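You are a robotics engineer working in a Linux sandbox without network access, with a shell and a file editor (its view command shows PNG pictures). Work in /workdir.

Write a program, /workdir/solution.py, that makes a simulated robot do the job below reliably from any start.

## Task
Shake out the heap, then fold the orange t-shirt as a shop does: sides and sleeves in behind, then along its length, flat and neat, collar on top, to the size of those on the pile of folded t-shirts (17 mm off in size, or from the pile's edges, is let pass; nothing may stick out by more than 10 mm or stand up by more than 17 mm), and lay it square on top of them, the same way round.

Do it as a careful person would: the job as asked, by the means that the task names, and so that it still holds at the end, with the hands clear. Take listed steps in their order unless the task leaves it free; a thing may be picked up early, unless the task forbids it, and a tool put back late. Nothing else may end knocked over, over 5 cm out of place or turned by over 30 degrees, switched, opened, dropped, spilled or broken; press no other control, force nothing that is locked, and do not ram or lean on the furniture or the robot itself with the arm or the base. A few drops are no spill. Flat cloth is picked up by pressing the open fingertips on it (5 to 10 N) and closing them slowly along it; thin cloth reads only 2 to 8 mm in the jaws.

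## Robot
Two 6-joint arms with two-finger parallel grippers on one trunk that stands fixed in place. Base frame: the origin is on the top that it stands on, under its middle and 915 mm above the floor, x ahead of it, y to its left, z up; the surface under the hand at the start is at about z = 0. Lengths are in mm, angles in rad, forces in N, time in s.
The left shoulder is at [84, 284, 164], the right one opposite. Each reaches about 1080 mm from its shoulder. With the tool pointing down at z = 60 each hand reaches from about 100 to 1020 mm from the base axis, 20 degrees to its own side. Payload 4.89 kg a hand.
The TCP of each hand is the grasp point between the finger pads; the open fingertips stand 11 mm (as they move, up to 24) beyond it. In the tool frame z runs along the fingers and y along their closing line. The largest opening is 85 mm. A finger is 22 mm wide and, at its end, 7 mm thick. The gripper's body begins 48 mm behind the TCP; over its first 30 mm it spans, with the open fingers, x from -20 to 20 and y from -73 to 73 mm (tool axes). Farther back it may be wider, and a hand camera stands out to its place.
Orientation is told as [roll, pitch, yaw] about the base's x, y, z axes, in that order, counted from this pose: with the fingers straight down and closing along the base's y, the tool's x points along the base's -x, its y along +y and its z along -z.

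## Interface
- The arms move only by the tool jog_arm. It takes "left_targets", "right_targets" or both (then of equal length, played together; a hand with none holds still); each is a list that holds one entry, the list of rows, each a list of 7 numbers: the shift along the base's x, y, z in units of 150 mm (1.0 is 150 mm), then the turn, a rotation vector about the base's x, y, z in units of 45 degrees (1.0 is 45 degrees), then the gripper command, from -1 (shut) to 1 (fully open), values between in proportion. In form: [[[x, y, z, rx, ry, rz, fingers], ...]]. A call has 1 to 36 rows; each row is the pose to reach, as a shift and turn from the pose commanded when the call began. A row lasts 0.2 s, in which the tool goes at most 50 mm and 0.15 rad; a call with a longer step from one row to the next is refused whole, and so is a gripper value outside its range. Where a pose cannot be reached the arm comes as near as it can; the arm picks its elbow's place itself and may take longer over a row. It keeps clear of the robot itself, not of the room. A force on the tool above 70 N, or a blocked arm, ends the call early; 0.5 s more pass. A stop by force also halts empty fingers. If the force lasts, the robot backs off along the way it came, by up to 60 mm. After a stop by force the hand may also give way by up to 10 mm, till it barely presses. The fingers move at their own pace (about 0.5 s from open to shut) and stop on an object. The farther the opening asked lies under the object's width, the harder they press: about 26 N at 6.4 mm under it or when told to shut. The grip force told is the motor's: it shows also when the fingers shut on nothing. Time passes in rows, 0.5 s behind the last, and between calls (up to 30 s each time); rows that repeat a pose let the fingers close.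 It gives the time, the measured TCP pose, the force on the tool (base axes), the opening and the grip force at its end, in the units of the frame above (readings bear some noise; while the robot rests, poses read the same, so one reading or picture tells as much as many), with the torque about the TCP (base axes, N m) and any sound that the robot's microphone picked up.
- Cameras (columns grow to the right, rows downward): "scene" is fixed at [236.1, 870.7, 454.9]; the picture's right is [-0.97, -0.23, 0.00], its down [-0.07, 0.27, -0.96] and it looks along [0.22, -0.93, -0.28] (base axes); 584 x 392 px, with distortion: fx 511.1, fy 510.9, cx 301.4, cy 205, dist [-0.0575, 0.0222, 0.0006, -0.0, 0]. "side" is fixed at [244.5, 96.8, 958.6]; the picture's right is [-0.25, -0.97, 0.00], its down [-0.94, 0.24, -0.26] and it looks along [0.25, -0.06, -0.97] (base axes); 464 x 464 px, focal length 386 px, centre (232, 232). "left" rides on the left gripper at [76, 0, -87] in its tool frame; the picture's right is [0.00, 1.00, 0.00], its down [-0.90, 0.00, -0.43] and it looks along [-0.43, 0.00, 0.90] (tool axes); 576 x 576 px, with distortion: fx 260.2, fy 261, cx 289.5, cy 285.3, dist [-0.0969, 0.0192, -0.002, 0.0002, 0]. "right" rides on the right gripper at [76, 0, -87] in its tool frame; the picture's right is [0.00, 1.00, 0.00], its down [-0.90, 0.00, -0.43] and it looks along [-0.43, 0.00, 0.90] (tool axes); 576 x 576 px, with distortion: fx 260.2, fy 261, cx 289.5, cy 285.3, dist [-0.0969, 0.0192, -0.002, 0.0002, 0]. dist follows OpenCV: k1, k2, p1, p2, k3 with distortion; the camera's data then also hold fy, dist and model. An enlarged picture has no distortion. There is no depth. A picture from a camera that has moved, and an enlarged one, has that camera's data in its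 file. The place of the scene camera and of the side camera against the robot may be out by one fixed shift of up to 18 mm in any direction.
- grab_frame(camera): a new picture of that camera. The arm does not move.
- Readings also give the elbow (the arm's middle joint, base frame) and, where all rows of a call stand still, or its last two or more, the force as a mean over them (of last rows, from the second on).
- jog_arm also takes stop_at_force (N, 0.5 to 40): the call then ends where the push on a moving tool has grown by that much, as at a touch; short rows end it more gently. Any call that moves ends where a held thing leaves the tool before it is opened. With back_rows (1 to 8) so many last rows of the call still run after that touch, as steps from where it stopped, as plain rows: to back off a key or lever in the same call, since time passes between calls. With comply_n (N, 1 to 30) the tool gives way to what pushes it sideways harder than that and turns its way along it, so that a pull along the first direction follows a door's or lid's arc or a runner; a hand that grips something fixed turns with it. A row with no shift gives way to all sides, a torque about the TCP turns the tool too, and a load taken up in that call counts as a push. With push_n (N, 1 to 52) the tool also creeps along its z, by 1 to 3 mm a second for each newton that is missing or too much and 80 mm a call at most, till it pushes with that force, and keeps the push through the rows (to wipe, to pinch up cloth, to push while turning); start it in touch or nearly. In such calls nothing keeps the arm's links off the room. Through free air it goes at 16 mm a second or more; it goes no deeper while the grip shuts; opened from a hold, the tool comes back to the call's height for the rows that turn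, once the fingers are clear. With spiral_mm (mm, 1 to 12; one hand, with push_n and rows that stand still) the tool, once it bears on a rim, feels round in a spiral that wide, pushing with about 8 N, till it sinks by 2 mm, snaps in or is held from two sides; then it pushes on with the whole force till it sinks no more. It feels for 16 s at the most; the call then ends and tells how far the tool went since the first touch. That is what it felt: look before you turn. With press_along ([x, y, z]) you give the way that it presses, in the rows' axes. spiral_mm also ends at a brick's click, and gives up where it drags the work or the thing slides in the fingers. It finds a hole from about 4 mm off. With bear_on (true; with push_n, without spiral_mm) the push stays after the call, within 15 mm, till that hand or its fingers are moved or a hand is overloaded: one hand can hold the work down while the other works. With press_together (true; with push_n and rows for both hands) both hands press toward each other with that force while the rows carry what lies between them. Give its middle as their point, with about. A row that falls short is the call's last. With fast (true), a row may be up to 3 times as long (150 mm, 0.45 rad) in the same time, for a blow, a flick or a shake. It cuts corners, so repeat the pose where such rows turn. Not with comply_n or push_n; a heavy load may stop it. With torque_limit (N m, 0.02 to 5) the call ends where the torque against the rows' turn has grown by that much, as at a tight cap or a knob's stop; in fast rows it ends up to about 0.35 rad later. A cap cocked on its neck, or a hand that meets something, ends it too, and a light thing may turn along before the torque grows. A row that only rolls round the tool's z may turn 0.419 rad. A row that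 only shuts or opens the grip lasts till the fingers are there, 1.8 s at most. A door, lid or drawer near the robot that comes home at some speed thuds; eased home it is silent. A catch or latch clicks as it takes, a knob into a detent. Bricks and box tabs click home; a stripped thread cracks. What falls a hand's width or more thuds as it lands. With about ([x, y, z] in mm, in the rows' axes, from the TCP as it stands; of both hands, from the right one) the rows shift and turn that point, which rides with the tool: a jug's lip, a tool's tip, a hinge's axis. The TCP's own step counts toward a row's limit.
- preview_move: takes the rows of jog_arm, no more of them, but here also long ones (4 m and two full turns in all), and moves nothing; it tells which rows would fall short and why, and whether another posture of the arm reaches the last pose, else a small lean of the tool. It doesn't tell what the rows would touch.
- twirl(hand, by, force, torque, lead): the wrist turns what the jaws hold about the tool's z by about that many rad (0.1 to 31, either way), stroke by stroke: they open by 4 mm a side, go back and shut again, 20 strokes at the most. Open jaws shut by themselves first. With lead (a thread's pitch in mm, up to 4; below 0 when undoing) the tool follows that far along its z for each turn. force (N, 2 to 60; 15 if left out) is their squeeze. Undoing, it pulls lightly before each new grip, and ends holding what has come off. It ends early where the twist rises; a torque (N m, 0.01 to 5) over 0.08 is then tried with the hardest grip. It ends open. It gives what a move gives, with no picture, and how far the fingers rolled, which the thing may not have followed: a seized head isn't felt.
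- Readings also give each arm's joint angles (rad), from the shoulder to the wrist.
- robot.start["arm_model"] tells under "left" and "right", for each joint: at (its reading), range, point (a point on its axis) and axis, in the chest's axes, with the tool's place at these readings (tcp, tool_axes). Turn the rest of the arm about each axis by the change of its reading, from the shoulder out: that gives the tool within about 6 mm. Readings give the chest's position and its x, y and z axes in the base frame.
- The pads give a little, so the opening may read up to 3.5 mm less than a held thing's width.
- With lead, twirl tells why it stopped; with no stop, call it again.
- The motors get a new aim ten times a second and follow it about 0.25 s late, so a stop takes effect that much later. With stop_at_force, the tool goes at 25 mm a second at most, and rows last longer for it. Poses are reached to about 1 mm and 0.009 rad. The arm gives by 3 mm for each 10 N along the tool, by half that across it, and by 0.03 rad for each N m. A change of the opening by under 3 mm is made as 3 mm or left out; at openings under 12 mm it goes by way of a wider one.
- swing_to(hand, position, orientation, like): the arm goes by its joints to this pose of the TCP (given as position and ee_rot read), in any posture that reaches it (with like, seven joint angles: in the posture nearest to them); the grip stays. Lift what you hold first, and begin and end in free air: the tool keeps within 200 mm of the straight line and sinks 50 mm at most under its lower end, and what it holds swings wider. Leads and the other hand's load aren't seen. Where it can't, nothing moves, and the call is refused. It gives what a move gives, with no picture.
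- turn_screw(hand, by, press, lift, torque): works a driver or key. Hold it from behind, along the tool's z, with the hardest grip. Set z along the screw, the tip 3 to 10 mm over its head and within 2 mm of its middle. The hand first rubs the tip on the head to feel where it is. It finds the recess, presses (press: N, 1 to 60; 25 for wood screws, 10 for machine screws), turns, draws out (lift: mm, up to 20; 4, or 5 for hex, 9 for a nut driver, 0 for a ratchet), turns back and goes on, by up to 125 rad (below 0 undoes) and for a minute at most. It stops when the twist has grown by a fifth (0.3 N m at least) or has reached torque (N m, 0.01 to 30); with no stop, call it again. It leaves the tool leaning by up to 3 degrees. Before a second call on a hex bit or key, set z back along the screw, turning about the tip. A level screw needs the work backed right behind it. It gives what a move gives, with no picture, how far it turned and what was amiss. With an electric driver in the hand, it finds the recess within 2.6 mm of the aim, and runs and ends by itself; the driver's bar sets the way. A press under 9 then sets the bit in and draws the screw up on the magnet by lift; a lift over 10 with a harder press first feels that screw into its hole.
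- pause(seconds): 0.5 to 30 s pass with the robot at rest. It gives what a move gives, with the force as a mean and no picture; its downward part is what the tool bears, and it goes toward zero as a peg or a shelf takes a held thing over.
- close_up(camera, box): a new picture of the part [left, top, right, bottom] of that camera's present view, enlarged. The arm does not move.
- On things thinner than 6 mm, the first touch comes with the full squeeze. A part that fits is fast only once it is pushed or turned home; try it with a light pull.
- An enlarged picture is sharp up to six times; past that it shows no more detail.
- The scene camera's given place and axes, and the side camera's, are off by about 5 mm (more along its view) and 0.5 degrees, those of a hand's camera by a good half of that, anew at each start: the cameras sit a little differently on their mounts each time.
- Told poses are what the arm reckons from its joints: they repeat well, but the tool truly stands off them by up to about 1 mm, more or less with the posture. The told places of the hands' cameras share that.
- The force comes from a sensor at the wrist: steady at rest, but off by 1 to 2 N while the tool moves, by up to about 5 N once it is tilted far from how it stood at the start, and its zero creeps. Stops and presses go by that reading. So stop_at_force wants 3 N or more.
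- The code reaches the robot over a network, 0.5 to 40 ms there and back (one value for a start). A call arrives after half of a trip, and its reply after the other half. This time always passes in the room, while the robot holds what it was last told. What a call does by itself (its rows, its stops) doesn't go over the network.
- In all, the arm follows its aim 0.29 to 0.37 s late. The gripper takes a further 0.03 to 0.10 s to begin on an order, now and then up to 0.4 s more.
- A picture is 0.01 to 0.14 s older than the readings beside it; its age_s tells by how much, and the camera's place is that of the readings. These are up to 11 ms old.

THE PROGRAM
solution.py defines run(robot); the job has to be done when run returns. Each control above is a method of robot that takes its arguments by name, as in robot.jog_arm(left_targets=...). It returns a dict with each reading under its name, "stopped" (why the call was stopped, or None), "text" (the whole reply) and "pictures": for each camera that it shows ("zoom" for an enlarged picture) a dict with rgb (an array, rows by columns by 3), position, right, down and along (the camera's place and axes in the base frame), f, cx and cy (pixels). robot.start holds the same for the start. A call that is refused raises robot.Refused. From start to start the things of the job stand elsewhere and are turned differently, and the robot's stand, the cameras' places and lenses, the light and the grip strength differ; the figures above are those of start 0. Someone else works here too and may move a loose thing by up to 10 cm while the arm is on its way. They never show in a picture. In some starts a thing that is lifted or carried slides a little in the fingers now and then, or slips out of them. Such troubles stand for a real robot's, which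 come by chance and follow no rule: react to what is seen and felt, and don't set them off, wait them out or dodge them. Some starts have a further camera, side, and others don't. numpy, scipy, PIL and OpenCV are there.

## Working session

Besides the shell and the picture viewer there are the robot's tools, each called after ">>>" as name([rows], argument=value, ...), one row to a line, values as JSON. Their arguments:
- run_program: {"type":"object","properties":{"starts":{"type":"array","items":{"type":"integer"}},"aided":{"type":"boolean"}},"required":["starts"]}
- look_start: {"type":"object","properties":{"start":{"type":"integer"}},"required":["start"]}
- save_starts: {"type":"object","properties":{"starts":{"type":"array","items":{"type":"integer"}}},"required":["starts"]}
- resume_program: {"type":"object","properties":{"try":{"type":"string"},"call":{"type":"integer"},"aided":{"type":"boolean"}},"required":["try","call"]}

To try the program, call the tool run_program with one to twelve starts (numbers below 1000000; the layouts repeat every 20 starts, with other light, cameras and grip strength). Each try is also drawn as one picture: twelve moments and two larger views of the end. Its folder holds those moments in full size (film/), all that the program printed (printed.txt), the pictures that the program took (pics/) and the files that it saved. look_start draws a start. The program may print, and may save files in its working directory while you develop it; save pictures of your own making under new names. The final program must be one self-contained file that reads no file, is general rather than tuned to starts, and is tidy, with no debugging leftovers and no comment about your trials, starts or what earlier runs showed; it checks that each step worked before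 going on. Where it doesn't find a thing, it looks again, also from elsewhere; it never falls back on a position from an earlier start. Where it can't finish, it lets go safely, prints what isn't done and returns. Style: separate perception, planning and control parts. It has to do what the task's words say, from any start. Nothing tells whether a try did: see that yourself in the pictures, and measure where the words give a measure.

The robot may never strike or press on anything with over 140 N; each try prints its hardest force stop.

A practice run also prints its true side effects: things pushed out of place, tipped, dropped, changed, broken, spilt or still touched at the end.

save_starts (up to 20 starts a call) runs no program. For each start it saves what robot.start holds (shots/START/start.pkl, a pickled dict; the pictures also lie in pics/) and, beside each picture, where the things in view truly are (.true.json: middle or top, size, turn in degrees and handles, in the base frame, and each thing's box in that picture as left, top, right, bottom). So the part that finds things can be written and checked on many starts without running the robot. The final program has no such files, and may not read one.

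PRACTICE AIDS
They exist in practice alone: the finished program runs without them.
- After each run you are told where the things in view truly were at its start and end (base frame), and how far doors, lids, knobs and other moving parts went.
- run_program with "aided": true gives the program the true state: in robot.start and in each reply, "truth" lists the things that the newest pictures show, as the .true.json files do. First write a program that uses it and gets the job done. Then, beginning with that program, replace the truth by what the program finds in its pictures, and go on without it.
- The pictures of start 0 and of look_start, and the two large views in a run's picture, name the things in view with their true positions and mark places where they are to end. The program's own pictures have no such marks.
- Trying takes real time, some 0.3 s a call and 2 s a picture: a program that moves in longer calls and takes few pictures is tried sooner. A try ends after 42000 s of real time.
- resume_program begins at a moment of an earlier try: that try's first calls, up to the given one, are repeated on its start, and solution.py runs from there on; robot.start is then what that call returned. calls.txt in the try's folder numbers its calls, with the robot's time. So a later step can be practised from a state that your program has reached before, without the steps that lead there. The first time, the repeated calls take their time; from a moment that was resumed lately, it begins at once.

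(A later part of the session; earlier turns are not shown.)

```bash
cd /workdir && cat src/d_plan.py
```

```text
MIDDLE = np.array([353.0, 45.0])  # of the free counter between the arms
AHEAD, LEFT = np.eye(2)


def parked(hand):
    return state((380, SIDE[hand] * 430), 430)


def viewpoint(hand):
    return state(MIDDLE + [32, SIDE[hand] * 190], 470)


class Grip:
    """A hold on the cloth's edge: one finger bears on the cloth, the other sweeps the edge up against it."""

    def __init__(self, edge, out, bite=20.0, gap=12.0, slants=(0.06, 0.06), thickness=1.0, clearance=16.0):
        self.anchor, self.out, self.opening = edge - bite * out, out, bite + gap
        self.slants, self.thickness, self.clearance = slants, thickness, clearance
        self.lean, self.press, self.yaw = -out * slants[1], 2.0, 0.0

    def pose(self, share, lift=0.0):
        """The hand's state with that share of the opening left."""
        opening, slant = share * self.opening, np.interp(share, (0.5, 1), self.slants[::-1])
        press = self.press * np.interp(share, (0, 0.25), (0, 1))
        z = max((opening + 3) * np.sin(slant), self.thickness) - press
        across = np.r_[self.out * np.cos(slant), -np.sin(slant)]
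        return fingertips(np.r_[self.anchor, z + lift] + across * max(opening, 2) / 2, self.yaw, -self.out * slant, opening)

    def hover(self):
        return self.pose(1.0, self.clearance + 30)

    def firmer(self):
        grip = copy.copy(self)
        grip.anchor, grip.opening, grip.press = self.anchor - 8 * self.out, self.opening + 10, self.press + 1
        return grip


def with_yaws(grips, spin=0.0):
    """The grips, by hand, with each choice of yaws that lets the fingers close across the edge."""
    def choices(hand):
        easy = -SIDE[hand] * 0.7 - spin / 2
        first = easy + wrap(2 * (heading(normal(grips[hand].out)) - easy)) / 2
        return first, first - np.pi * np.sign(first - easy + 1e-9)

    for yaws in itertools.product(*map(choices, grips)):
        chosen = {hand: copy.copy(grip) for hand, grip in grips.items()}
        for grip, yaw in zip(chosen.values(), yaws):
            grip.yaw = yaw
        yield chosen


def let_fall(ends, opening, wipe=0.0):
    """Legs that open the outer fingers, so that the held edge falls, and wipe it flat. ends: hand -> point, way, yaw, lean."""
    def leg(onward, lift):
        return {hand: fingertips(point + np.r_[way * (opening / 2 - 2 + onward), lift], yaw, lean, opening)
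                for hand, (point, way, yaw, lean) in ends.items()}

    return [{**leg(0, 1), "rows": 3}, *[{**leg(wipe, 1), "step": 14}] * (wipe > 0), {**leg(wipe, 12), "rows": 2}, leg(wipe, 45)]


class Plan:
    """Grips to make, stages of legs to run while holding, each with its step, and legs that let go."""

    def __init__(self, grips):
        self.grips = grips

    def stages(self):
        return []

    def release(self):
        return []

    def legs(self):
        hover = {hand: self.grips[hand].hover() if hand in self.grips else parked(hand) for hand in HANDS}
        legs = [hover, {hand: grip.pose(1.0) for hand, grip in self.grips.items()}] + [leg for stage, _ in self.stages() for leg in stage] + self.release()
        return [{hand: leg[hand] for hand in HANDS if hand in leg} for leg in legs]


class Dangle(Plan):
    """One hand shakes the shirt out in the air and trails it on the counter towards its own side."""

    def __init__(self, grips):
        self.grips, (self.hand,) = grips, grips
        self.end = state((330, SIDE[self.hand] * 300), 60, opening=0)

    def stages(self):
        hand, side = self.hand, SIDE[self.hand]
        lifted = self.grips[hand].pose(0, np.interp(self.grips[hand].anchor[1], (280, 380), (150, 430)))
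        top = state((330, -side * 170), 620, -side * 1.05, 0, turn(-side * 0.96)[:, 0] * 0.78)
        yield [{hand: lifted, "step": 75}, {hand: top, "step": 110}, *({hand: changed(top, (0, 0, dz))} for dz in (60, -70, 60, -70, 60, -40)),
               {hand: changed(top, (0, -side * 50, -80)), "rows": 2}, {hand: self.end, "step": 80}], 140.0

    def release(self):
        return [{self.hand: changed(self.end, opening=50), "rows": 2}, {self.hand: changed(self.end, (0, 0, 60), opening=50)}]


def reaching(hand, point, yaw):
    """The state for fingertips at a point; high up on the other arm's side, the hand leans to reach it."""
    lean = np.interp(-SIDE[hand] * point[1], (80, 280), (0, 0.45)) * np.interp(point[2], (100, 400), (0, 1))
    return fingertips(point, yaw, lean * np.array([0.4, -SIDE[hand]]))


class Relay(Plan):
    """Both hands lift the shirt, shake it taut between them and trail it flat on the counter.

    A short stroke the other way first turns drooping sleeves and corners to the side that ends on top.
    """

    STROKE, REST = 220.0, 8.0

    def __init__(self, grips, spin, drag, end, hang, span, slide=25.0, stroke=True):
        self.grips, self.spin, self.drag, self.end, self.hang, self.span = grips, spin, drag, end, hang, span
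        self.between = grips["left"].anchor - grips["right"].anchor
        self.start = grips["right"].anchor + self.between / 2
        self.touch = np.clip(end - drag * (hang + slide), (135, -300), (600, 270))
        self.stroke, self.by_hem = self.STROKE * stroke, bool(hang > LENGTH - 25)

    def hands(self, middle, z, share=1.0):
        span = np.linalg.norm(self.between) * (1 - share) + self.span * share
        half = turn(self.spin * share) @ unit(self.between) * span / 2
        return {hand: reaching(hand, np.r_[middle + SIDE[hand] * half, z], grip.yaw + self.spin * share) for hand, grip in self.grips.items()}

    def stages(self):
        over, top = self.touch + self.drag * 200, self.hang + 75
        yield [self.hands(self.start, 70, 0.0), *(self.hands(self.start + (over - self.start) * k, 70 + (top - 70) * k, k)
                                                  for k in np.linspace(0, 1, 6)[1:])], 110.0
        legs = [self.hands(over, top + dz) for dz in (40, -45, 40, -45, 40, 0)]
        if self.stroke:
            legs += [{**self.hands(over, self.hang + 20), "rows": 3}, {**self.hands(self.touch, self.hang - self.stroke), "step": 70}]
        yield legs + [{**self.hands(self.touch, self.hang + 20), "rows": 5}, {"rows": 2},
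                      {**self.hands(self.end - self.drag * 20, 28), "step": 70}, {**self.hands(self.end, self.REST), "rows": 2}], 110.0

    def release(self):
        ends = {}
        for hand, s in self.hands(self.end, 0).items():
            grip = self.grips[hand]
            way = turn(self.spin) @ grip.out
            ends[hand] = np.r_[s[:2], self.REST], way * (-1 if way @ self.drag < -0.7 else 1), s[3], (0, 0)
        return let_fall(ends, 32.0)


def askew(between):
    """How far the line from the right hand to the left one is turned from the robot's own."""
    return wrap(heading(between) - np.pi / 2)


def tip_grip(outline, point):
    return Grip(*outline.tip(point), bite=30.0, gap=16.0)


def dangles(outline, skip):
    """Dangles by the shirt's tips, those that stand out most first, after skipping so many."""
    tips = outline.tips()[:6]
    for tip in tips[skip:] + tips[:skip]:
        for hand in HANDS[::1 if tip[1] > 150 else -1]:
            yield map(Dangle, with_yaws({hand: tip_grip(outline, tip)}))


def fetches(outline):
    """Dangles by a pinch on top of a shirt that lies on other things."""
    for way in (AHEAD, AHEAD - LEFT, -LEFT):
        spot = outline.rim(outline.middle, unit(way)) - 30 * unit(way)
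        yield map(Dangle, with_yaws({"left": Grip(spot, unit(way), 30.0, 10.0, clearance=100.0)}))


def first_relays(grips, held):
    """Relays by two far tips of the shirt; held is the grip, by hand, that is already made."""
    both = {**grips, **held}
    between = both["left"].anchor - both["right"].anchor
    for x in (-108, -93, -78, -58, -38):
        yield [Relay({**both, **chosen}, -askew(between), -AHEAD, MIDDLE + [x, -35], 320.0, np.linalg.norm(between) + 20, stroke=False)
               for chosen in with_yaws(grips, -askew(between))]


def hem_edges(outline, lay, bare):
    """The places to hold the hem, next to its corners; None if the outline has no such corners, or no bare ones if asked."""
    corners = []
    for side in (1, -1):
        site, out = HEM_CORNER * [side, 1], side * lay.across - lay.up
        near = outline.edge[np.linalg.norm(outline.edge - lay.flat(site), axis=1) < (32 if bare else 75)]
        if not len(near) or bare and lay.layered(site + [-25 * side, 10], 20) and lay.layered(site + [-15 * side, 0], 26):
            return None
        corners.append(near[np.argmax(near @ out)])
    along = unit(corners[0] - corners[1])
    if not 230 < np.linalg.norm(corners[0] - corners[1]) < 335 or not bare and abs(outline.depth(np.linspace(*corners, 12))).max() > 25:
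        return None
    return [outline.rim(corner + 30 * lay.up - 12 * side * along, -lay.up) for corner, side in zip(corners, (1, -1))]


def shoulder_edges(outline, lay, sites, slack, bare):
    """The places on the outline to hold sites on the shoulders; None if they lie off by more than slack, or not bare if asked."""
    edges = [outline.rim(lay.flat(site) - (slack + 10) * lay.up, lay.up) for site in sites]
    for site, edge in zip(sites, edges):
        stretch = lay.flat(EDGE[np.linalg.norm(EDGE - site, axis=1) < 30])
        if np.linalg.norm(edge - lay.flat(site)) > slack or bare and (lay.layered(site, 26) or np.mean(abs(outline.depth(stretch))) > 8):
            return None
    return edges


def relays(lay, sites, edges, layouts):
    """Relays by two sites on the hem or on the shoulders. A layout is the collar's heading, the middle and whether to turn over."""
    if edges is None:
        return
    sign = 1 if sites[0][1] > -LENGTH / 2 else -1
    from_middle = sign * (np.mean(sites, 0)[1] + LENGTH / 2) - 20
    span = min(np.linalg.norm(sites[0] - sites[1]) + 2, np.linalg.norm(edges[0] - edges[1]) + 28)
    for angle, middle, over in layouts:
        spin, drag = wrap(angle - heading(lay.up) + np.pi * over), sign * turn(angle)[:, 0]
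        for slide, order in itertools.product((25.0,) if sign < 0 else (90.0, 40.0), (edges, edges[::-1])):
            first = askew(order[0] - order[1])
            if max(abs(first), abs(first + spin)) < 2.2:
                yield [Relay(grips, spin, drag, middle + drag * from_middle, LENGTH / 2 + from_middle, span, slide)
                       for grips in with_yaws({hand: Grip(edge, sign * lay.up) for hand, edge in zip(HANDS, order)}, spin)]


def flattening_relays(outline, lay, done):
    """Relays that bring the shirt nearer to lying flat and face down with its collar towards the robot, best first.

    done tells of each relay made so far whether it held the hem. A body that lies twisted comes right only by the shoulders.
    """
    def crosswise(easier):
        layouts = [(angle, MIDDLE + shift, over) for angle, shift in ((1.47, [12, 15]), (-1.85, [22, -35])) for over in (False, True)]
        return sorted(layouts, key=lambda layout: abs(wrap(layout[0] - heading(lay.up) + np.pi * layout[2])) - 0.5 * easier * layout[0])

    def by_hem(bare):
        sites = [(HEM_CORNER - [15, 0]) * [side, 1] for side in (1, -1)]
        return relays(lay, sites, hem_edges(outline, lay, bare), [(np.pi, MIDDLE, outline.shows_front)] + crosswise(-1))

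    def by_shoulders(slack, bare):
        for places in ((125, -125), (125, -90), (90, -125), (90, -90), (125, -70), (70, -125)):
            sites = [np.array([u, np.interp(abs(u), *HALF_PATTERN[[6, 5, 4]].T)]) for u in places]
            yield from relays(lay, sites, shoulder_edges(outline, lay, sites, slack, bare), crosswise(1))

    twisted = done[-1:] == [True] and lay.matched < 870 or done[-6:] == [True] * 6
    if not twisted:
        yield from by_hem(done[-2:] != [False] * 2)
    for slack, bare in ((14, True), (14, False), (35, False)):
        yield from by_shoulders(slack, bare)
    if not twisted:
        yield from by_hem(False)


class Fold(Plan):
    """Both hands turn a part of the shirt over a line and lay it on the rest. The line runs through a point, across out."""

    def __init__(self, grips, through, out, rest, rise, wipe):
        self.grips, self.through, self.out, self.rest, self.rise, self.wipe = grips, through, out, rest, rise, wipe

    def point(self, grip, angle):
        radius = (grip.anchor - self.through) @ self.out
        return np.r_[grip.anchor - self.out * radius * (1 - np.cos(angle)), self.rise * radius * np.sin(angle) + self.rest * angle / np.pi]

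    def hands(self, angle):
        return {hand: fingertips(self.point(grip, angle), grip.yaw, grip.lean * np.cos(angle)) for hand, grip in self.grips.items()}

    def stages(self):
        yield [self.hands(angle) for angle in np.linspace(0, np.pi, 11)[1:]], 45.0

    def release(self):
        ends = {hand: (self.point(grip, np.pi), -self.out, grip.yaw, -grip.lean) for hand, grip in self.grips.items()}
        return let_fall(ends, 32.0, self.wipe)


SIDE_LOSS, LENGTH_LOSS = 5.0, 11.0  # a fold's outer edge ends this far short of where the cloth is mirrored
TAPER = 0.026  # the sides run together towards the hem, so that its half hides under the collar's


def side_folds(outline, lay, side, half_width):
    """Folds of one side and its sleeve, held at the hem's corner and at the cuff."""
    out, chest = side * lay.across, SLEEVE_TIP[1] - 12
    edges = [outline.rim(lay.flat((side * 110, v)), out) for v in (HEM_CORNER[1] + 15, chest)]
    through = lay.flat((side * (half_width + SIDE_LOSS), chest))
    yield [Fold(grips, through, unit(out - TAPER * lay.up), 10.0, 0.8, 0.0) for order in (edges, edges[::-1])
           for grips in with_yaws({hand: Grip(edge, out) for hand, edge in zip(HANDS, order)})]


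def shoulder_corners(outline, block, inset=14.0):
    """Points on the shoulders of a folded shirt, next to its sides, by hand."""
    corners = {}
    for hand in HANDS:
        aside = block.left * np.sign(block.left @ LEFT) * SIDE[hand]
        corners[hand] = outline.rim(outline.rim(block.at(block.length / 2 - 55), aside) - aside * inset, block.up)
    return corners


LENGTH_RISE, LENGTH_BITE, LENGTH_REST, LENGTH_WIPE = 0.68, 32.0, 22.0, 20.0


def length_folds(outline, strip, length):
    """Folds of the collar's half on the hem's half."""
    through = strip.at(strip.length / 2 - length - LENGTH_LOSS)
    grips = {hand: Grip(corner, strip.up, LENGTH_BITE, 14.0, (0.08, 0.12), 3.0) for hand, corner in shoulder_corners(outline, strip).items()}
    for wipe in (LENGTH_WIPE, 0.0):
        yield [Fold(chosen, through, strip.up, LENGTH_REST, LENGTH_RISE, wipe) for chosen in with_yaws(grips)]


class Carry(Plan):
    """Both hands lift the folded shirt by its open end and trail it on the pile.

    Its phase is -3 where it first hangs, -2 beside the pile, -1 over it, 0 at the first touch and 1 when it lies.
    """

    PHASES = np.r_[-3:-0.9:0.5, -0.6, -0.3, 0:1.01:0.125]
    BULGE, ROLL, REST, SAG = 0.7, 5.0, 11.0, 16.0

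    def __init__(self, grips, packet, pile, body):
        self.grips, self.packet, self.pile = grips, packet, pile
        self.spin = wrap(heading(pile.up) - heading(packet.up))
        self.hang = np.mean([(grip.anchor - packet.middle) @ packet.up for grip in grips.values()]) + packet.length / 2
        self.aside = {hand: (grip.anchor - packet.middle) @ packet.left for hand, grip in grips.items()}
        self.places = np.array([packet.at(-packet.length / 2), pile.middle + [30, -170], pile.at(5), pile.at(-packet.length / 2)])
        self.path = []
        for phase in self.PHASES[::-1]:
            self.path.insert(0, self.leaning(body, phase, *self.path[:1]))

    def turned(self, phase):
        return self.spin * np.interp(phase, (-3, -1), (0, 1))

    def point(self, phase, aside):
        """A point on the line between the hands, as if they did not lean."""
        place = [np.interp(phase, (-3, -2, -1, 0), part) for part in self.places.T] + turn(self.turned(phase)) @ self.packet.left * aside
        if phase <= 0:
            return np.r_[place, self.pile.top + self.hang + np.interp(phase, (-0.3, 0), (22, 0))]
        shares = np.array([phase, 1 - phase])
        onward, up = (1 - self.BULGE) * shares + self.BULGE * np.sin(shares * np.pi / 2)
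        return np.r_[place + self.pile.up * onward * (self.hang + self.ROLL), self.pile.top + self.REST + up * (self.hang - self.REST)]

    def hand(self, hand, phase, lean):
        point = self.point(phase, self.aside[hand])
        point[:2] -= self.pile.up * self.SAG * np.sin(lean[0]) * np.interp(phase, (0, 1), (1, 0))
        return fingertips(point, self.grips[hand].yaw + self.turned(phase), turn(heading(self.pile.up)) @ lean)

    def leaning(self, body, phase, following=None):
        """Both hands at a phase, leaning just enough to keep the arms clear of each other, of things and of the hanging shirt."""
        easy, spread = np.interp(phase, (-2, 0, 1), (0, -0.75, 0)), 3 if following else 8
        edges = np.array([(self.point(phase, aside), self.point(min(phase, 0), aside) - [0, 0, self.hang])
                          for aside in (self.packet.width / 2, -self.packet.width / 2)])
        options = {hand: [] for hand in HANDS}
        for hand in HANDS:
            near = following[hand][4:6] @ turn(heading(self.pile.up)) if following else 0.0
            other = following and body.arms[OTHER[hand]].shape(following[OTHER[hand]])[0]
            for step in itertools.product(range(-spread, spread + 1), repeat=2):
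                lean = near + 0.1 * np.array(step)
                pose = self.hand(hand, phase, lean)
                releasing = [] if following else [leg[hand] for leg in self.opening({hand: pose})]
                shapes, rooms = zip(*map(body.arms[hand].shape, [pose] + releasing))
                brush = min(gaps(shapes[0][:3], Arm.RADII[:3], edges, 15.0), 0)
                cost = (lean - (easy, 0)) ** 2 @ (1, 2) + 0.005 * np.dot(step, step) + body.strain(min(rooms)) + brush ** 2 / 300
                options[hand].append((cost + (body.strain(apart(shapes[0], other) + 8) if following else 0), pose, shapes))
        best, least = None, np.inf
        for left, right in sorted(itertools.product(*options.values()), key=lambda pair: pair[0][0] + pair[1][0])[:1500]:
            if left[0] + right[0] > least:
                break
            cost = left[0] + right[0] + body.strain(min(map(apart, left[2][::2], right[2][::2])))
            if cost < least:
                best, least = {"left": left[1], "right": right[1]}, cost
        return best

    def rising(self, share):
        angle = share * np.pi / 2
        shift = np.r_[-self.packet.up * self.hang * (1 - np.cos(angle)), 6 + self.hang * np.sin(angle) * (0.75 + 0.25 * share)]
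        return {hand: fingertips(np.r_[grip.anchor, 0] + shift, grip.yaw, grip.lean * (1 - share))
                for hand, grip in self.grips.items()}

    def opening(self, states):
        return let_fall({hand: (self.point(1, self.aside[hand]), self.pile.up, s[3], s[4:6])
                         for hand, s in states.items()}, 26.0)

    def stages(self):
        yield [*map(self.rising, (0.2, 0.4, 0.6, 0.8))], 40.0
        yield [self.rising(1.0)] + self.path[:5] + [{**leg, "step": 20} for leg in self.path[5:7]], 40.0
        yield [{**self.path[7], "step": 15}] + self.path[8:], 30.0

    def release(self):
        return self.opening(self.path[-1])

    def putting_back(self):
        """Legs that undo the first stage."""
        ends = {hand: (np.r_[grip.anchor, 14], self.packet.up, grip.yaw, grip.lean) for hand, grip in self.grips.items()}
        return [*map(self.rising, (0.6, 0.4, 0.2, 0.05))] + let_fall(ends, 32.0, 12.0)


def carries(outline, packet, hem, pile, body):
    """Carries by the shoulders and the hem under them, which lies at a point. Deeper bites keep the hands off the pile's far end."""
    corners = shoulder_corners(outline, packet)
    for depth in (30.0, 42.0, 56.0):
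        bites = {hand: min(depth + np.clip((corner - hem) @ packet.up, 0, 32), OPEN - 12) for hand, corner in corners.items()}
        for slants in ((0.14, 0.22), (0.1, 0.12), (0.04, 0.06)):
            grips = {hand: Grip(corner, packet.up, bites[hand], 12.0, slants, 7.0) for hand, corner in corners.items()}
            choices = [chosen for chosen in with_yaws(grips) if body.room(Plan(chosen)) > body.SAFE]
            if choices:
                yield (Carry(chosen, packet, pile, body) for chosen in choices)
                break


class Pat:
    """The left hand presses down a spot of the shirt on the pile."""

    def __init__(self, spot, pile, yaw, lean):
        self.ready, self.above, self.down = (
            {"left": fingertips(np.r_[xy, pile.top + z], yaw, lean, 35.0), "right": parked("right")}
            for xy, z in ((pile.at(30), 160), (spot, 50), (spot, 5)))

    def legs(self):
        return [self.ready, self.above, self.down]


def pats(spot, pile):
    for slant in (0.0, 0.2, 0.4, 0.6):
        yield [Pat(spot, pile, yaw, turn(yaw) @ AHEAD * slant * sign) for sign in (-1, 1) for yaw in (0.0, -0.8, 0.8, -1.6)]
```

```bash
cd /workdir && cat src/e_rig.py src/f_job.py
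```

```text
# ---------------------------------------------------------------- control

class Rig:
    """Moves both hands along checked paths and keeps track of what they were told."""

    def __init__(self, robot):
        self.robot, self.reply, self.body = robot, robot.start, Body(robot.start)
        self.at = {hand: state((0, 0), 0, opening=min(OPEN, robot.start[hand + "_width"])) for hand in HANDS}
        self.adopt_measured()

    def adopt_measured(self):
        for hand in HANDS:
            turned = Rotation.from_euler("xyz", self.reply[hand + "_ee_rot"])
            fingers = turned.apply([0, 0, -1.0])
            s = changed(self.at[hand], lean=unit(fingers[:2]) * np.arccos(np.clip(-fingers[2], -1, 1)))
            s[:3] = self.reply[hand + "_position"]
            s[3] += (attitude(s).inv() * turned).as_rotvec()[2]
            self.at[hand] = s

    def width(self, hand):
        return self.reply[hand + "_width"]

    def holds(self, hand):
        return self.at[hand][6] < 5 and self.width(hand) > 0.6

    def force(self, hand):
        return np.array(self.reply[hand + "_ft_force"])

    def picture(self, hand):
        return self.robot.grab_frame(camera=hand)["pictures"][hand]

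    def close_up(self, hand, point, half):
        """An enlarged picture of what lies round a point."""
        picture = self.picture(hand)
        middle, reach = project(picture, point), half * picture["f"] / np.linalg.norm(point - picture["position"])
        box = np.clip([middle - reach, middle + reach], 0, picture["rgb"].shape[1::-1]).astype(int)
        return self.robot.close_up(camera=hand, box=box.ravel().tolist())["pictures"]["zoom"]

    def clear(self, path):
        return self.body.rooms(path).min() >= min(Body.SAFE - 4, self.body.rooms(route(self.at, [{}], 1.0)).min() - 1)

    def reaches(self, legs):
        """Whether the robot itself finds nothing against the legs, once it is at the first one."""
        now, rows = dict(self.at), {hand: [] for hand in HANDS}
        for leg in [{hand: (now[hand] + legs[0][hand]) / 2 for hand in HANDS}] + legs:
            now.update(leg)
            for hand in HANDS:
                rows[hand].append(self.row(hand, now[hand]))
        try:
            text = self.robot.preview_move(**{hand + "_targets": [rows[hand]] for hand in HANDS})["text"]
        except self.robot.Refused:
            return True
        return all(int(row) <= 2 for rows in re.findall(r"fall short: row ([\d, ]+)", text) for row in re.findall(r"\d+", rows))

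    def play(self, path, **options):
        """Runs a path. Gives why it ended early, or None."""
        moving = [hand for hand in HANDS if not np.allclose(path[hand], self.at[hand])] or HANDS
        done, count = 0, len(path["left"])
        while done < count:
            end = min(done + 36, count)
            while max(abs(path[hand][done:end, 3] - self.at[hand][3]).max() for hand in moving) > 2.6:
                end -= 1
            targets = {hand + "_targets": [[self.row(hand, s) for s in path[hand][done:end]]] for hand in moving}
            try:
                self.reply = self.robot.jog_arm(**targets, **options)
            except self.robot.Refused as refusal:
                return str(refusal)
            self.at = {hand: path[hand][end - 1].copy() for hand in HANDS}
            trouble = self.reply["stopped"] or ("out of reach" if "out of reach" in self.reply["text"] else None)
            if trouble:
                self.reply = self.robot.pause(seconds=0.5)
                self.adopt_measured()
                return trouble
            done = end
        return None

    def row(self, hand, s):
        turned = (attitude(s) * attitude(self.at[hand]).inv()).as_rotvec()
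        return [*((s[:3] - self.at[hand][:3]) / 150).tolist(), *(turned / (np.pi / 4)).tolist(),
                float(np.clip(s[6] / OPEN * 2 - 1, -1, 1))]

    def move(self, *legs, step=45.0, **options):
        """Runs the legs if they are clear; steps of over 50 mm make a fast move."""
        path = route(self.at, legs, step)
        if not self.clear(path):
            raise Setback("the arms have no room for a move")
        trouble = self.play(path, **options, **({"fast": True} if step > 50 else {}))
        if trouble and "stop_at_force" not in options:
            self.back_off(path)
            raise Setback(trouble)
        return trouble

    def back_off(self, path):
        """After a stop, goes a few rows back along the path."""
        row = np.argmin(sum(np.linalg.norm(path[hand][:, :3] - self.at[hand][:3], axis=1) for hand in HANDS))
        self.play(route(self.at, [{hand: changed(path[hand][max(row - 2, 0)], opening=self.at[hand][6]) for hand in HANDS}], 30.0))

    def travel(self, goals, step=110.0):
        """Takes free hands to their goals: together, in turn, or by way of their own sides."""
        raised = {hand: changed(self.at[hand], z=max(self.at[hand][2], 110)) for hand in goals}
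        above = {hand: changed(goals[hand], z=max(goals[hand][2], 110)) for hand in goals}
        aside = {hand: state((380, SIDE[hand] * 330), 380, opening=goals[hand][6]) for hand in goals}
        in_turn = [[{hand: above[hand]} for hand in order if hand in goals] for order in (HANDS, HANDS[::-1])]
        for middle in ([above], *in_turn, [aside, above], *([aside, *legs] for legs in in_turn)):
            legs, now = [], dict(self.at)
            for leg in (raised, *middle, goals):
                if not all(np.allclose(s, now[hand]) for hand, s in leg.items()):
                    legs.append(leg)
                    now.update(leg)
            if not legs:
                return
            if self.clear(route(self.at, legs, step)):
                self.move(*legs, step=step)
                return
        raise Setback("the arms have no way to a place")


COUNTER, AROUND, BESIDE = Grid((60, 644), (-400, 400)), Grid((220, 680), (-400, 330)), Grid((60, 560), (280, 800))
PILE_VIEWS = (((400, 420), (380, 620)), ((340, 400), (320, 660)), ((470, 380), (440, 600)))
OFF_SIZE, OFF_EDGE, STICK_OUT, STAND_UP = 17.0, 17.0, 10.0, 17.0  # what the task lets pass
SIZE_DOUBT, RISE_DOUBT = 4.0, 3.0  # what the pictures may miss
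MARGINS = (2.0, 1.0, 1.0, 0.0, 0.0, 0.0)  # kept to these limits, attempt by attempt
TIME = 1500.0  # no new attempt begins after so many seconds


class Hands:
    """Looking, gripping and running plans."""

    def __init__(self, robot):
        self.rig = Rig(robot)
        self.body = self.rig.body

    def counter_views(self, shift=(0, 0, 0)):
        self.rig.travel({hand: changed(viewpoint(hand), shift) for hand in HANDS})
        return [self.rig.picture(hand) for hand in HANDS]

    def pile_views(self, places=PILE_VIEWS[0]):
        pictures = []
        for place in places:
            self.rig.travel({"left": state(place, 380), "right": viewpoint("right")})
            pictures.append(self.rig.picture("left"))
        return pictures

    def close_views(self, block, z):
        pictures = []
        for shift in ((150, -70), (150, 70), (50, 0)):
            self.rig.travel({"left": state(block.middle + shift, z + 340), "right": parked("right")})
            pictures.append(self.rig.close_up("left", np.r_[block.middle, z], 170))
        return pictures

    def feel_top(self, pile):
        """The pile's height, felt with a fingertip."""
        above = fingertips(np.r_[pile.at(65, 55), pile.top + 30], 0.0, opening=15.0)
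        self.rig.travel({"left": above})
        touched = self.rig.move({"left": changed(above, (0, 0, -45))}, step=5.0, stop_at_force=3.0)
        top = self.rig.at["left"][2] - tip_reach(15) + 1 if touched else pile.top + 10
        self.rig.move({"left": above})
        return top

    def choose(self, groups):
        return next((plan for plan in self.body.safe(groups) if self.rig.reaches(plan.legs())), None)

    def plan(self, groups):
        plan = self.choose(groups)
        if plan is None:
            raise Setback("the arms cannot reach the shirt")
        return plan

    def touch_down(self, grips):
        """Sets the open fingers on the cloth. Gives how much higher than planned each hand has to stay."""
        lifts = {hand: 0.0 for hand in grips}
        self.rig.move({hand: grip.pose(1.0, grip.clearance) for hand, grip in grips.items()})
        while grips:
            stop = self.rig.move({hand: grip.pose(1.0) for hand, grip in grips.items()}, step=5.0, stop_at_force=12.0)
            stopped = [hand for hand in grips if stop and hand + " hand" in stop]
            lifts.update({hand: max(self.rig.at[hand][2] - grips[hand].pose(1.0)[2] - 2, 0) for hand in stopped})
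            grips = {hand: grip for hand, grip in grips.items() if stopped and hand not in stopped}
        return lifts

    def pinch(self, grips):
        """Makes the grips; a hand that gets too little cloth tries again, deeper and firmer."""
        self.rig.travel({hand: grips[hand].hover() if hand in grips else parked(hand) for hand in HANDS if not self.rig.holds(hand)})
        for _ in range(3):
            lifts = self.touch_down(grips)
            self.rig.move(*({hand: grip.pose(share, lifts[hand]) for hand, grip in grips.items()} for share in (0.75, 0.5, 0.25, 0, 0)))
            grips = {hand: grip.firmer() for hand, grip in grips.items() if self.rig.width(hand) < 1.15}
            if not grips:
                return
            self.rig.move({"rows": 3, **{hand: changed(self.rig.at[hand], (0, 0, 4), opening=grip.opening) for hand, grip in grips.items()}},
                          {hand: grip.hover() for hand, grip in grips.items()})
        raise Setback("the fingers do not get hold of the cloth")

    def run_stage(self, plan, legs, step):
        self.rig.move(*legs, step=step)
        if not all(map(self.rig.holds, plan.grips)):
            raise Setback("the cloth slipped from the fingers")

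    def finish(self, plan, first=0):
        for stage in list(plan.stages())[first:]:
            self.run_stage(plan, *stage)
        self.rig.move(*plan.release())

    def perform(self, plan):
        self.pinch(plan.grips)
        self.finish(plan)

    def pat(self, plan):
        self.rig.travel(plan.ready)
        self.rig.move(plan.above)
        self.rig.move(plan.down, step=5.0, stop_at_force=8.0)
        self.rig.move(plan.above, plan.ready)

    def open(self, hands):
        self.rig.play(route(self.rig.at, [{"rows": 3, **{hand: changed(self.rig.at[hand], (0, 0, 5), opening=50) for hand in hands}}], 5.0))

    def let_go(self):
        """Opens the fingers; what they hold in the air, one hand first trails on the counter."""
        hand = next((hand for hand in HANDS if self.rig.holds(hand) and self.rig.at[hand][2] > 95), None)
        try:
            if hand:
                self.open([OTHER[hand]])
                self.rig.travel({hand: changed(self.rig.at[hand], z=430), OTHER[hand]: changed(self.rig.at[OTHER[hand]], z=430)}, 70.0)
                self.rig.travel({hand: state((330, -SIDE[hand] * 40), 480, opening=0), OTHER[hand]: parked(OTHER[hand])}, 70.0)
                self.rig.travel({hand: state((330, SIDE[hand] * 220), 60, opening=0)}, 70.0)
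        except Setback as setback:
            print("Letting go here:", setback)
        self.open(HANDS)
        with contextlib.suppress(Setback):
            self.rig.travel({hand: viewpoint(hand) for hand in HANDS})


class Job(Hands):
    """The steps of the task, each one checked before the next."""

    def __init__(self, robot):
        super().__init__(robot)
        self.shakes, self.margin, self.last_chance = 0, 0.0, False

    def demand(self, what, measure, limit):
        if measure > limit - self.margin:
            if not self.last_chance:
                raise Setback(f"{what} by {measure:.0f} mm")
            print(f"Not as asked: {what} by {measure:.0f} mm")

    def find_pile(self):
        for places in PILE_VIEWS:
            pictures = self.pile_views(places)
            pile = find_pile(pictures, BESIDE)
            if pile is not None:
                self.body.avoid("beyond the pile", things_round(pile, pictures, BESIDE))
                return pile
        raise Setback("the pile was not found")

    def find_shirt(self):
        """The shirt's outline on the counter; from the pile, the shirt is first fetched back."""
        for shift, places in zip(((0, 0, 0), (0, 0, 0), (60, 0, 90), (0, -80, 90), (0, 0, 0)), itertools.cycle(PILE_VIEWS)):
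            with contextlib.suppress(Setback):
                pictures = self.counter_views(shift)
                outline = Outline(pictures, COUNTER)
                if "on the counter" not in self.body.things:
                    self.body.avoid("on the counter", things_on(AROUND, pictures, outline))
                return outline
            try:
                self.perform(self.plan(fetches(Outline(self.pile_views(places), BESIDE, 50.0, 0.0))))
            except Setback:
                self.let_go()
        raise Setback("the shirt was not found")

    def shake_out(self, outline):
        """Dangles the shirt by one tip after another till it lies long, then spreads it between two."""
        plans, self.shakes = dangles(outline, self.shakes % 3), self.shakes + 1
        for enough in (420, 380, 380, 300):
            plan = self.plan(plans)
            self.pinch(plan.grips)
            self.run_stage(plan, *next(plan.stages()))
            held, hand = plan.hand, OTHER[plan.hand]
            self.rig.travel({hand: viewpoint(hand)})
            outline = Outline([self.rig.picture(hand)], COUNTER)
            reach = np.linalg.norm(outline.edge - plan.end[:2], axis=1)
            grips = [{hand: tip_grip(outline, tip)} for tip in outline.edge[np.argsort(-reach)[:24:4]]]
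            relay = reach.max() > enough and self.choose(first_relays(grips[0], {held: Grip(plan.end[:2], SIDE[held] * LEFT, 0.0)}))
            if relay:
                self.pinch({hand: relay.grips[hand]})
                return self.finish(relay)
            self.rig.move(*plan.release())
            plans = (map(Dangle, with_yaws(grip)) for grip in grips)
        raise Setback("the shirt does not come apart")

    def spread(self):
        """Brings the shirt to lie flat, face down, with its collar towards the robot."""
        misses, done = 0, []
        for _ in range(24):
            outline, plan = self.find_shirt(), None
            lay = read_lay(outline) if outline.area > 45000 else None
            if lay is not None and lay.matched > 380:
                if not outline.shows_front and lay.up @ AHEAD < -0.96 and np.linalg.norm(lay.flat((0, -LENGTH / 2)) - MIDDLE) < 35:
                    if lay.matched > 1230 - 25 * misses and abs(outline.depth(lay.flat(EDGE[BODY_EDGE]))).max() < 12 + misses:
                        return outline, lay
                    misses += 1
                if len(done) < 11:
                    plan = self.choose(flattening_relays(outline, lay, done))
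            done = [] if plan is None else done + [plan.by_hem]
            try:
                if plan is None:
                    self.shake_out(outline)
                else:
                    self.perform(plan)
            except Setback:
                self.let_go()
        raise Setback("the shirt does not lie flat")

    def fold_sides(self, outline, lay, pile):
        half_width = aim = pile.width / 2 - 5.5
        for side in (1, -1):
            self.perform(self.plan(side_folds(outline, lay, side, aim)))
            outline = Outline(self.counter_views(), COUNTER, 6.0)
            lay = snug(outline, lay)
            reached = [side * lay.own(outline.rim(lay.flat((0, v)), side * lay.across))[0] for v in np.arange(-260, -50, 25)]
            aim = half_width + (half_width - np.median(reached)) / 2
        strip = box_round(outline.points, lay.up)
        self.demand("the width is off", abs(strip.width + 5 - pile.width), OFF_SIZE)
        self.demand("a side sticks out", ragged(outline, strip), STICK_OUT + 5)
        return outline, strip

    def check_shape(self, outline, packet, pile, off_size=OFF_SIZE):
        self.demand("the width is off", abs(packet.width - pile.width), off_size)
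        self.demand("the length is off", abs(packet.length - pile.length), off_size)
        self.demand("a side sticks out", ragged(outline, packet), STICK_OUT)
        self.demand("the hem sticks out", 12 - shoulder_drop(outline, packet), STICK_OUT)

    def see_packet(self, up, pile):
        outline = Outline(self.counter_views(), COUNTER, 13.0)
        packet = box_round(outline.filled(), up)
        self.check_shape(outline, packet, pile)
        return outline, packet

    def fold_length(self, outline, strip, pile):
        self.perform(self.plan(length_folds(outline, strip, pile.length - 6)))
        return self.see_packet(-strip.up, pile)

    def carry(self, outline, packet, hem, pile):
        """Lays the folded shirt on the pile. If the hem stays behind, it is put back and gripped deeper."""
        for deeper in (0, 8, 16):
            plan = self.plan(carries(outline, packet, hem - packet.up * deeper, pile, self.body))
            self.pinch(plan.grips)
            self.run_stage(plan, *next(plan.stages()))
            if not any(cloth_near(self.rig.picture(hand), COUNTER, grip.anchor, grip.out) for hand, grip in plan.grips.items()):
                return self.finish(plan, 1)
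            self.rig.move(*plan.putting_back(), step=40.0)
            outline, packet = self.see_packet(packet.up, pile)
        raise Setback("the fingers do not get hold of all layers")

    def see_laid(self, pile, slack):
        outline = Outline(self.pile_views(), BESIDE, pile.top + 12, 0.0)
        laid = box_round(outline.filled(), pile.up)
        self.check_shape(outline, laid, pile, OFF_SIZE - SIZE_DOUBT + slack)
        self.demand("the shirt sticks out over the pile", overhangs(outline, pile).max(), STICK_OUT + slack)
        self.demand("the shirt is short of the pile's edge", -overhangs(outline, pile).min(), OFF_EDGE - SIZE_DOUBT / 2 + slack)
        return laid

    def press_flat(self, laid, pile):
        """Pats down what stands up, and looks again."""
        for least in (5.0, 8.0, 9.5, 11.0, np.inf):
            relief = Relief(self.close_views(laid, pile.top + 15), laid, pile.top)
            plans = [self.choose(pats(spot, pile)) for spot in itertools.islice(relief.bumps(least), 5)]
            if not any(plans):
                break
            for plan in filter(None, plans):
                self.pat(plan)
        self.demand("the shirt stands up", relief.rise.max(), STAND_UP - RISE_DOUBT)

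    def attempt(self, pile):
        outline, strip = self.fold_sides(*self.spread(), pile)
        hem = hem_line(outline, strip)
        outline, packet = self.fold_length(outline, strip, pile)
        top, pile = pile.top, self.find_pile()
        pile.top = top
        self.carry(outline, packet, hem, pile)
        self.press_flat(self.see_laid(pile, 3.0), pile)
        self.see_laid(pile, 0.0)

    def do(self):
        pile = self.find_pile()
        pile.top = self.feel_top(pile)
        for count, self.margin in enumerate(MARGINS, 1):
            self.last_chance = count == len(MARGINS) or self.rig.reply["clock"] > TIME
            try:
                return self.attempt(pile)
            except Setback as setback:
                if self.last_chance:
                    raise
                print("Starting over:", setback)
                self.let_go()


def run(robot):
    job = Job(robot)
    try:
        job.do()
    except Setback as setback:
        print("Not done:", setback)
        job.let_go()
```

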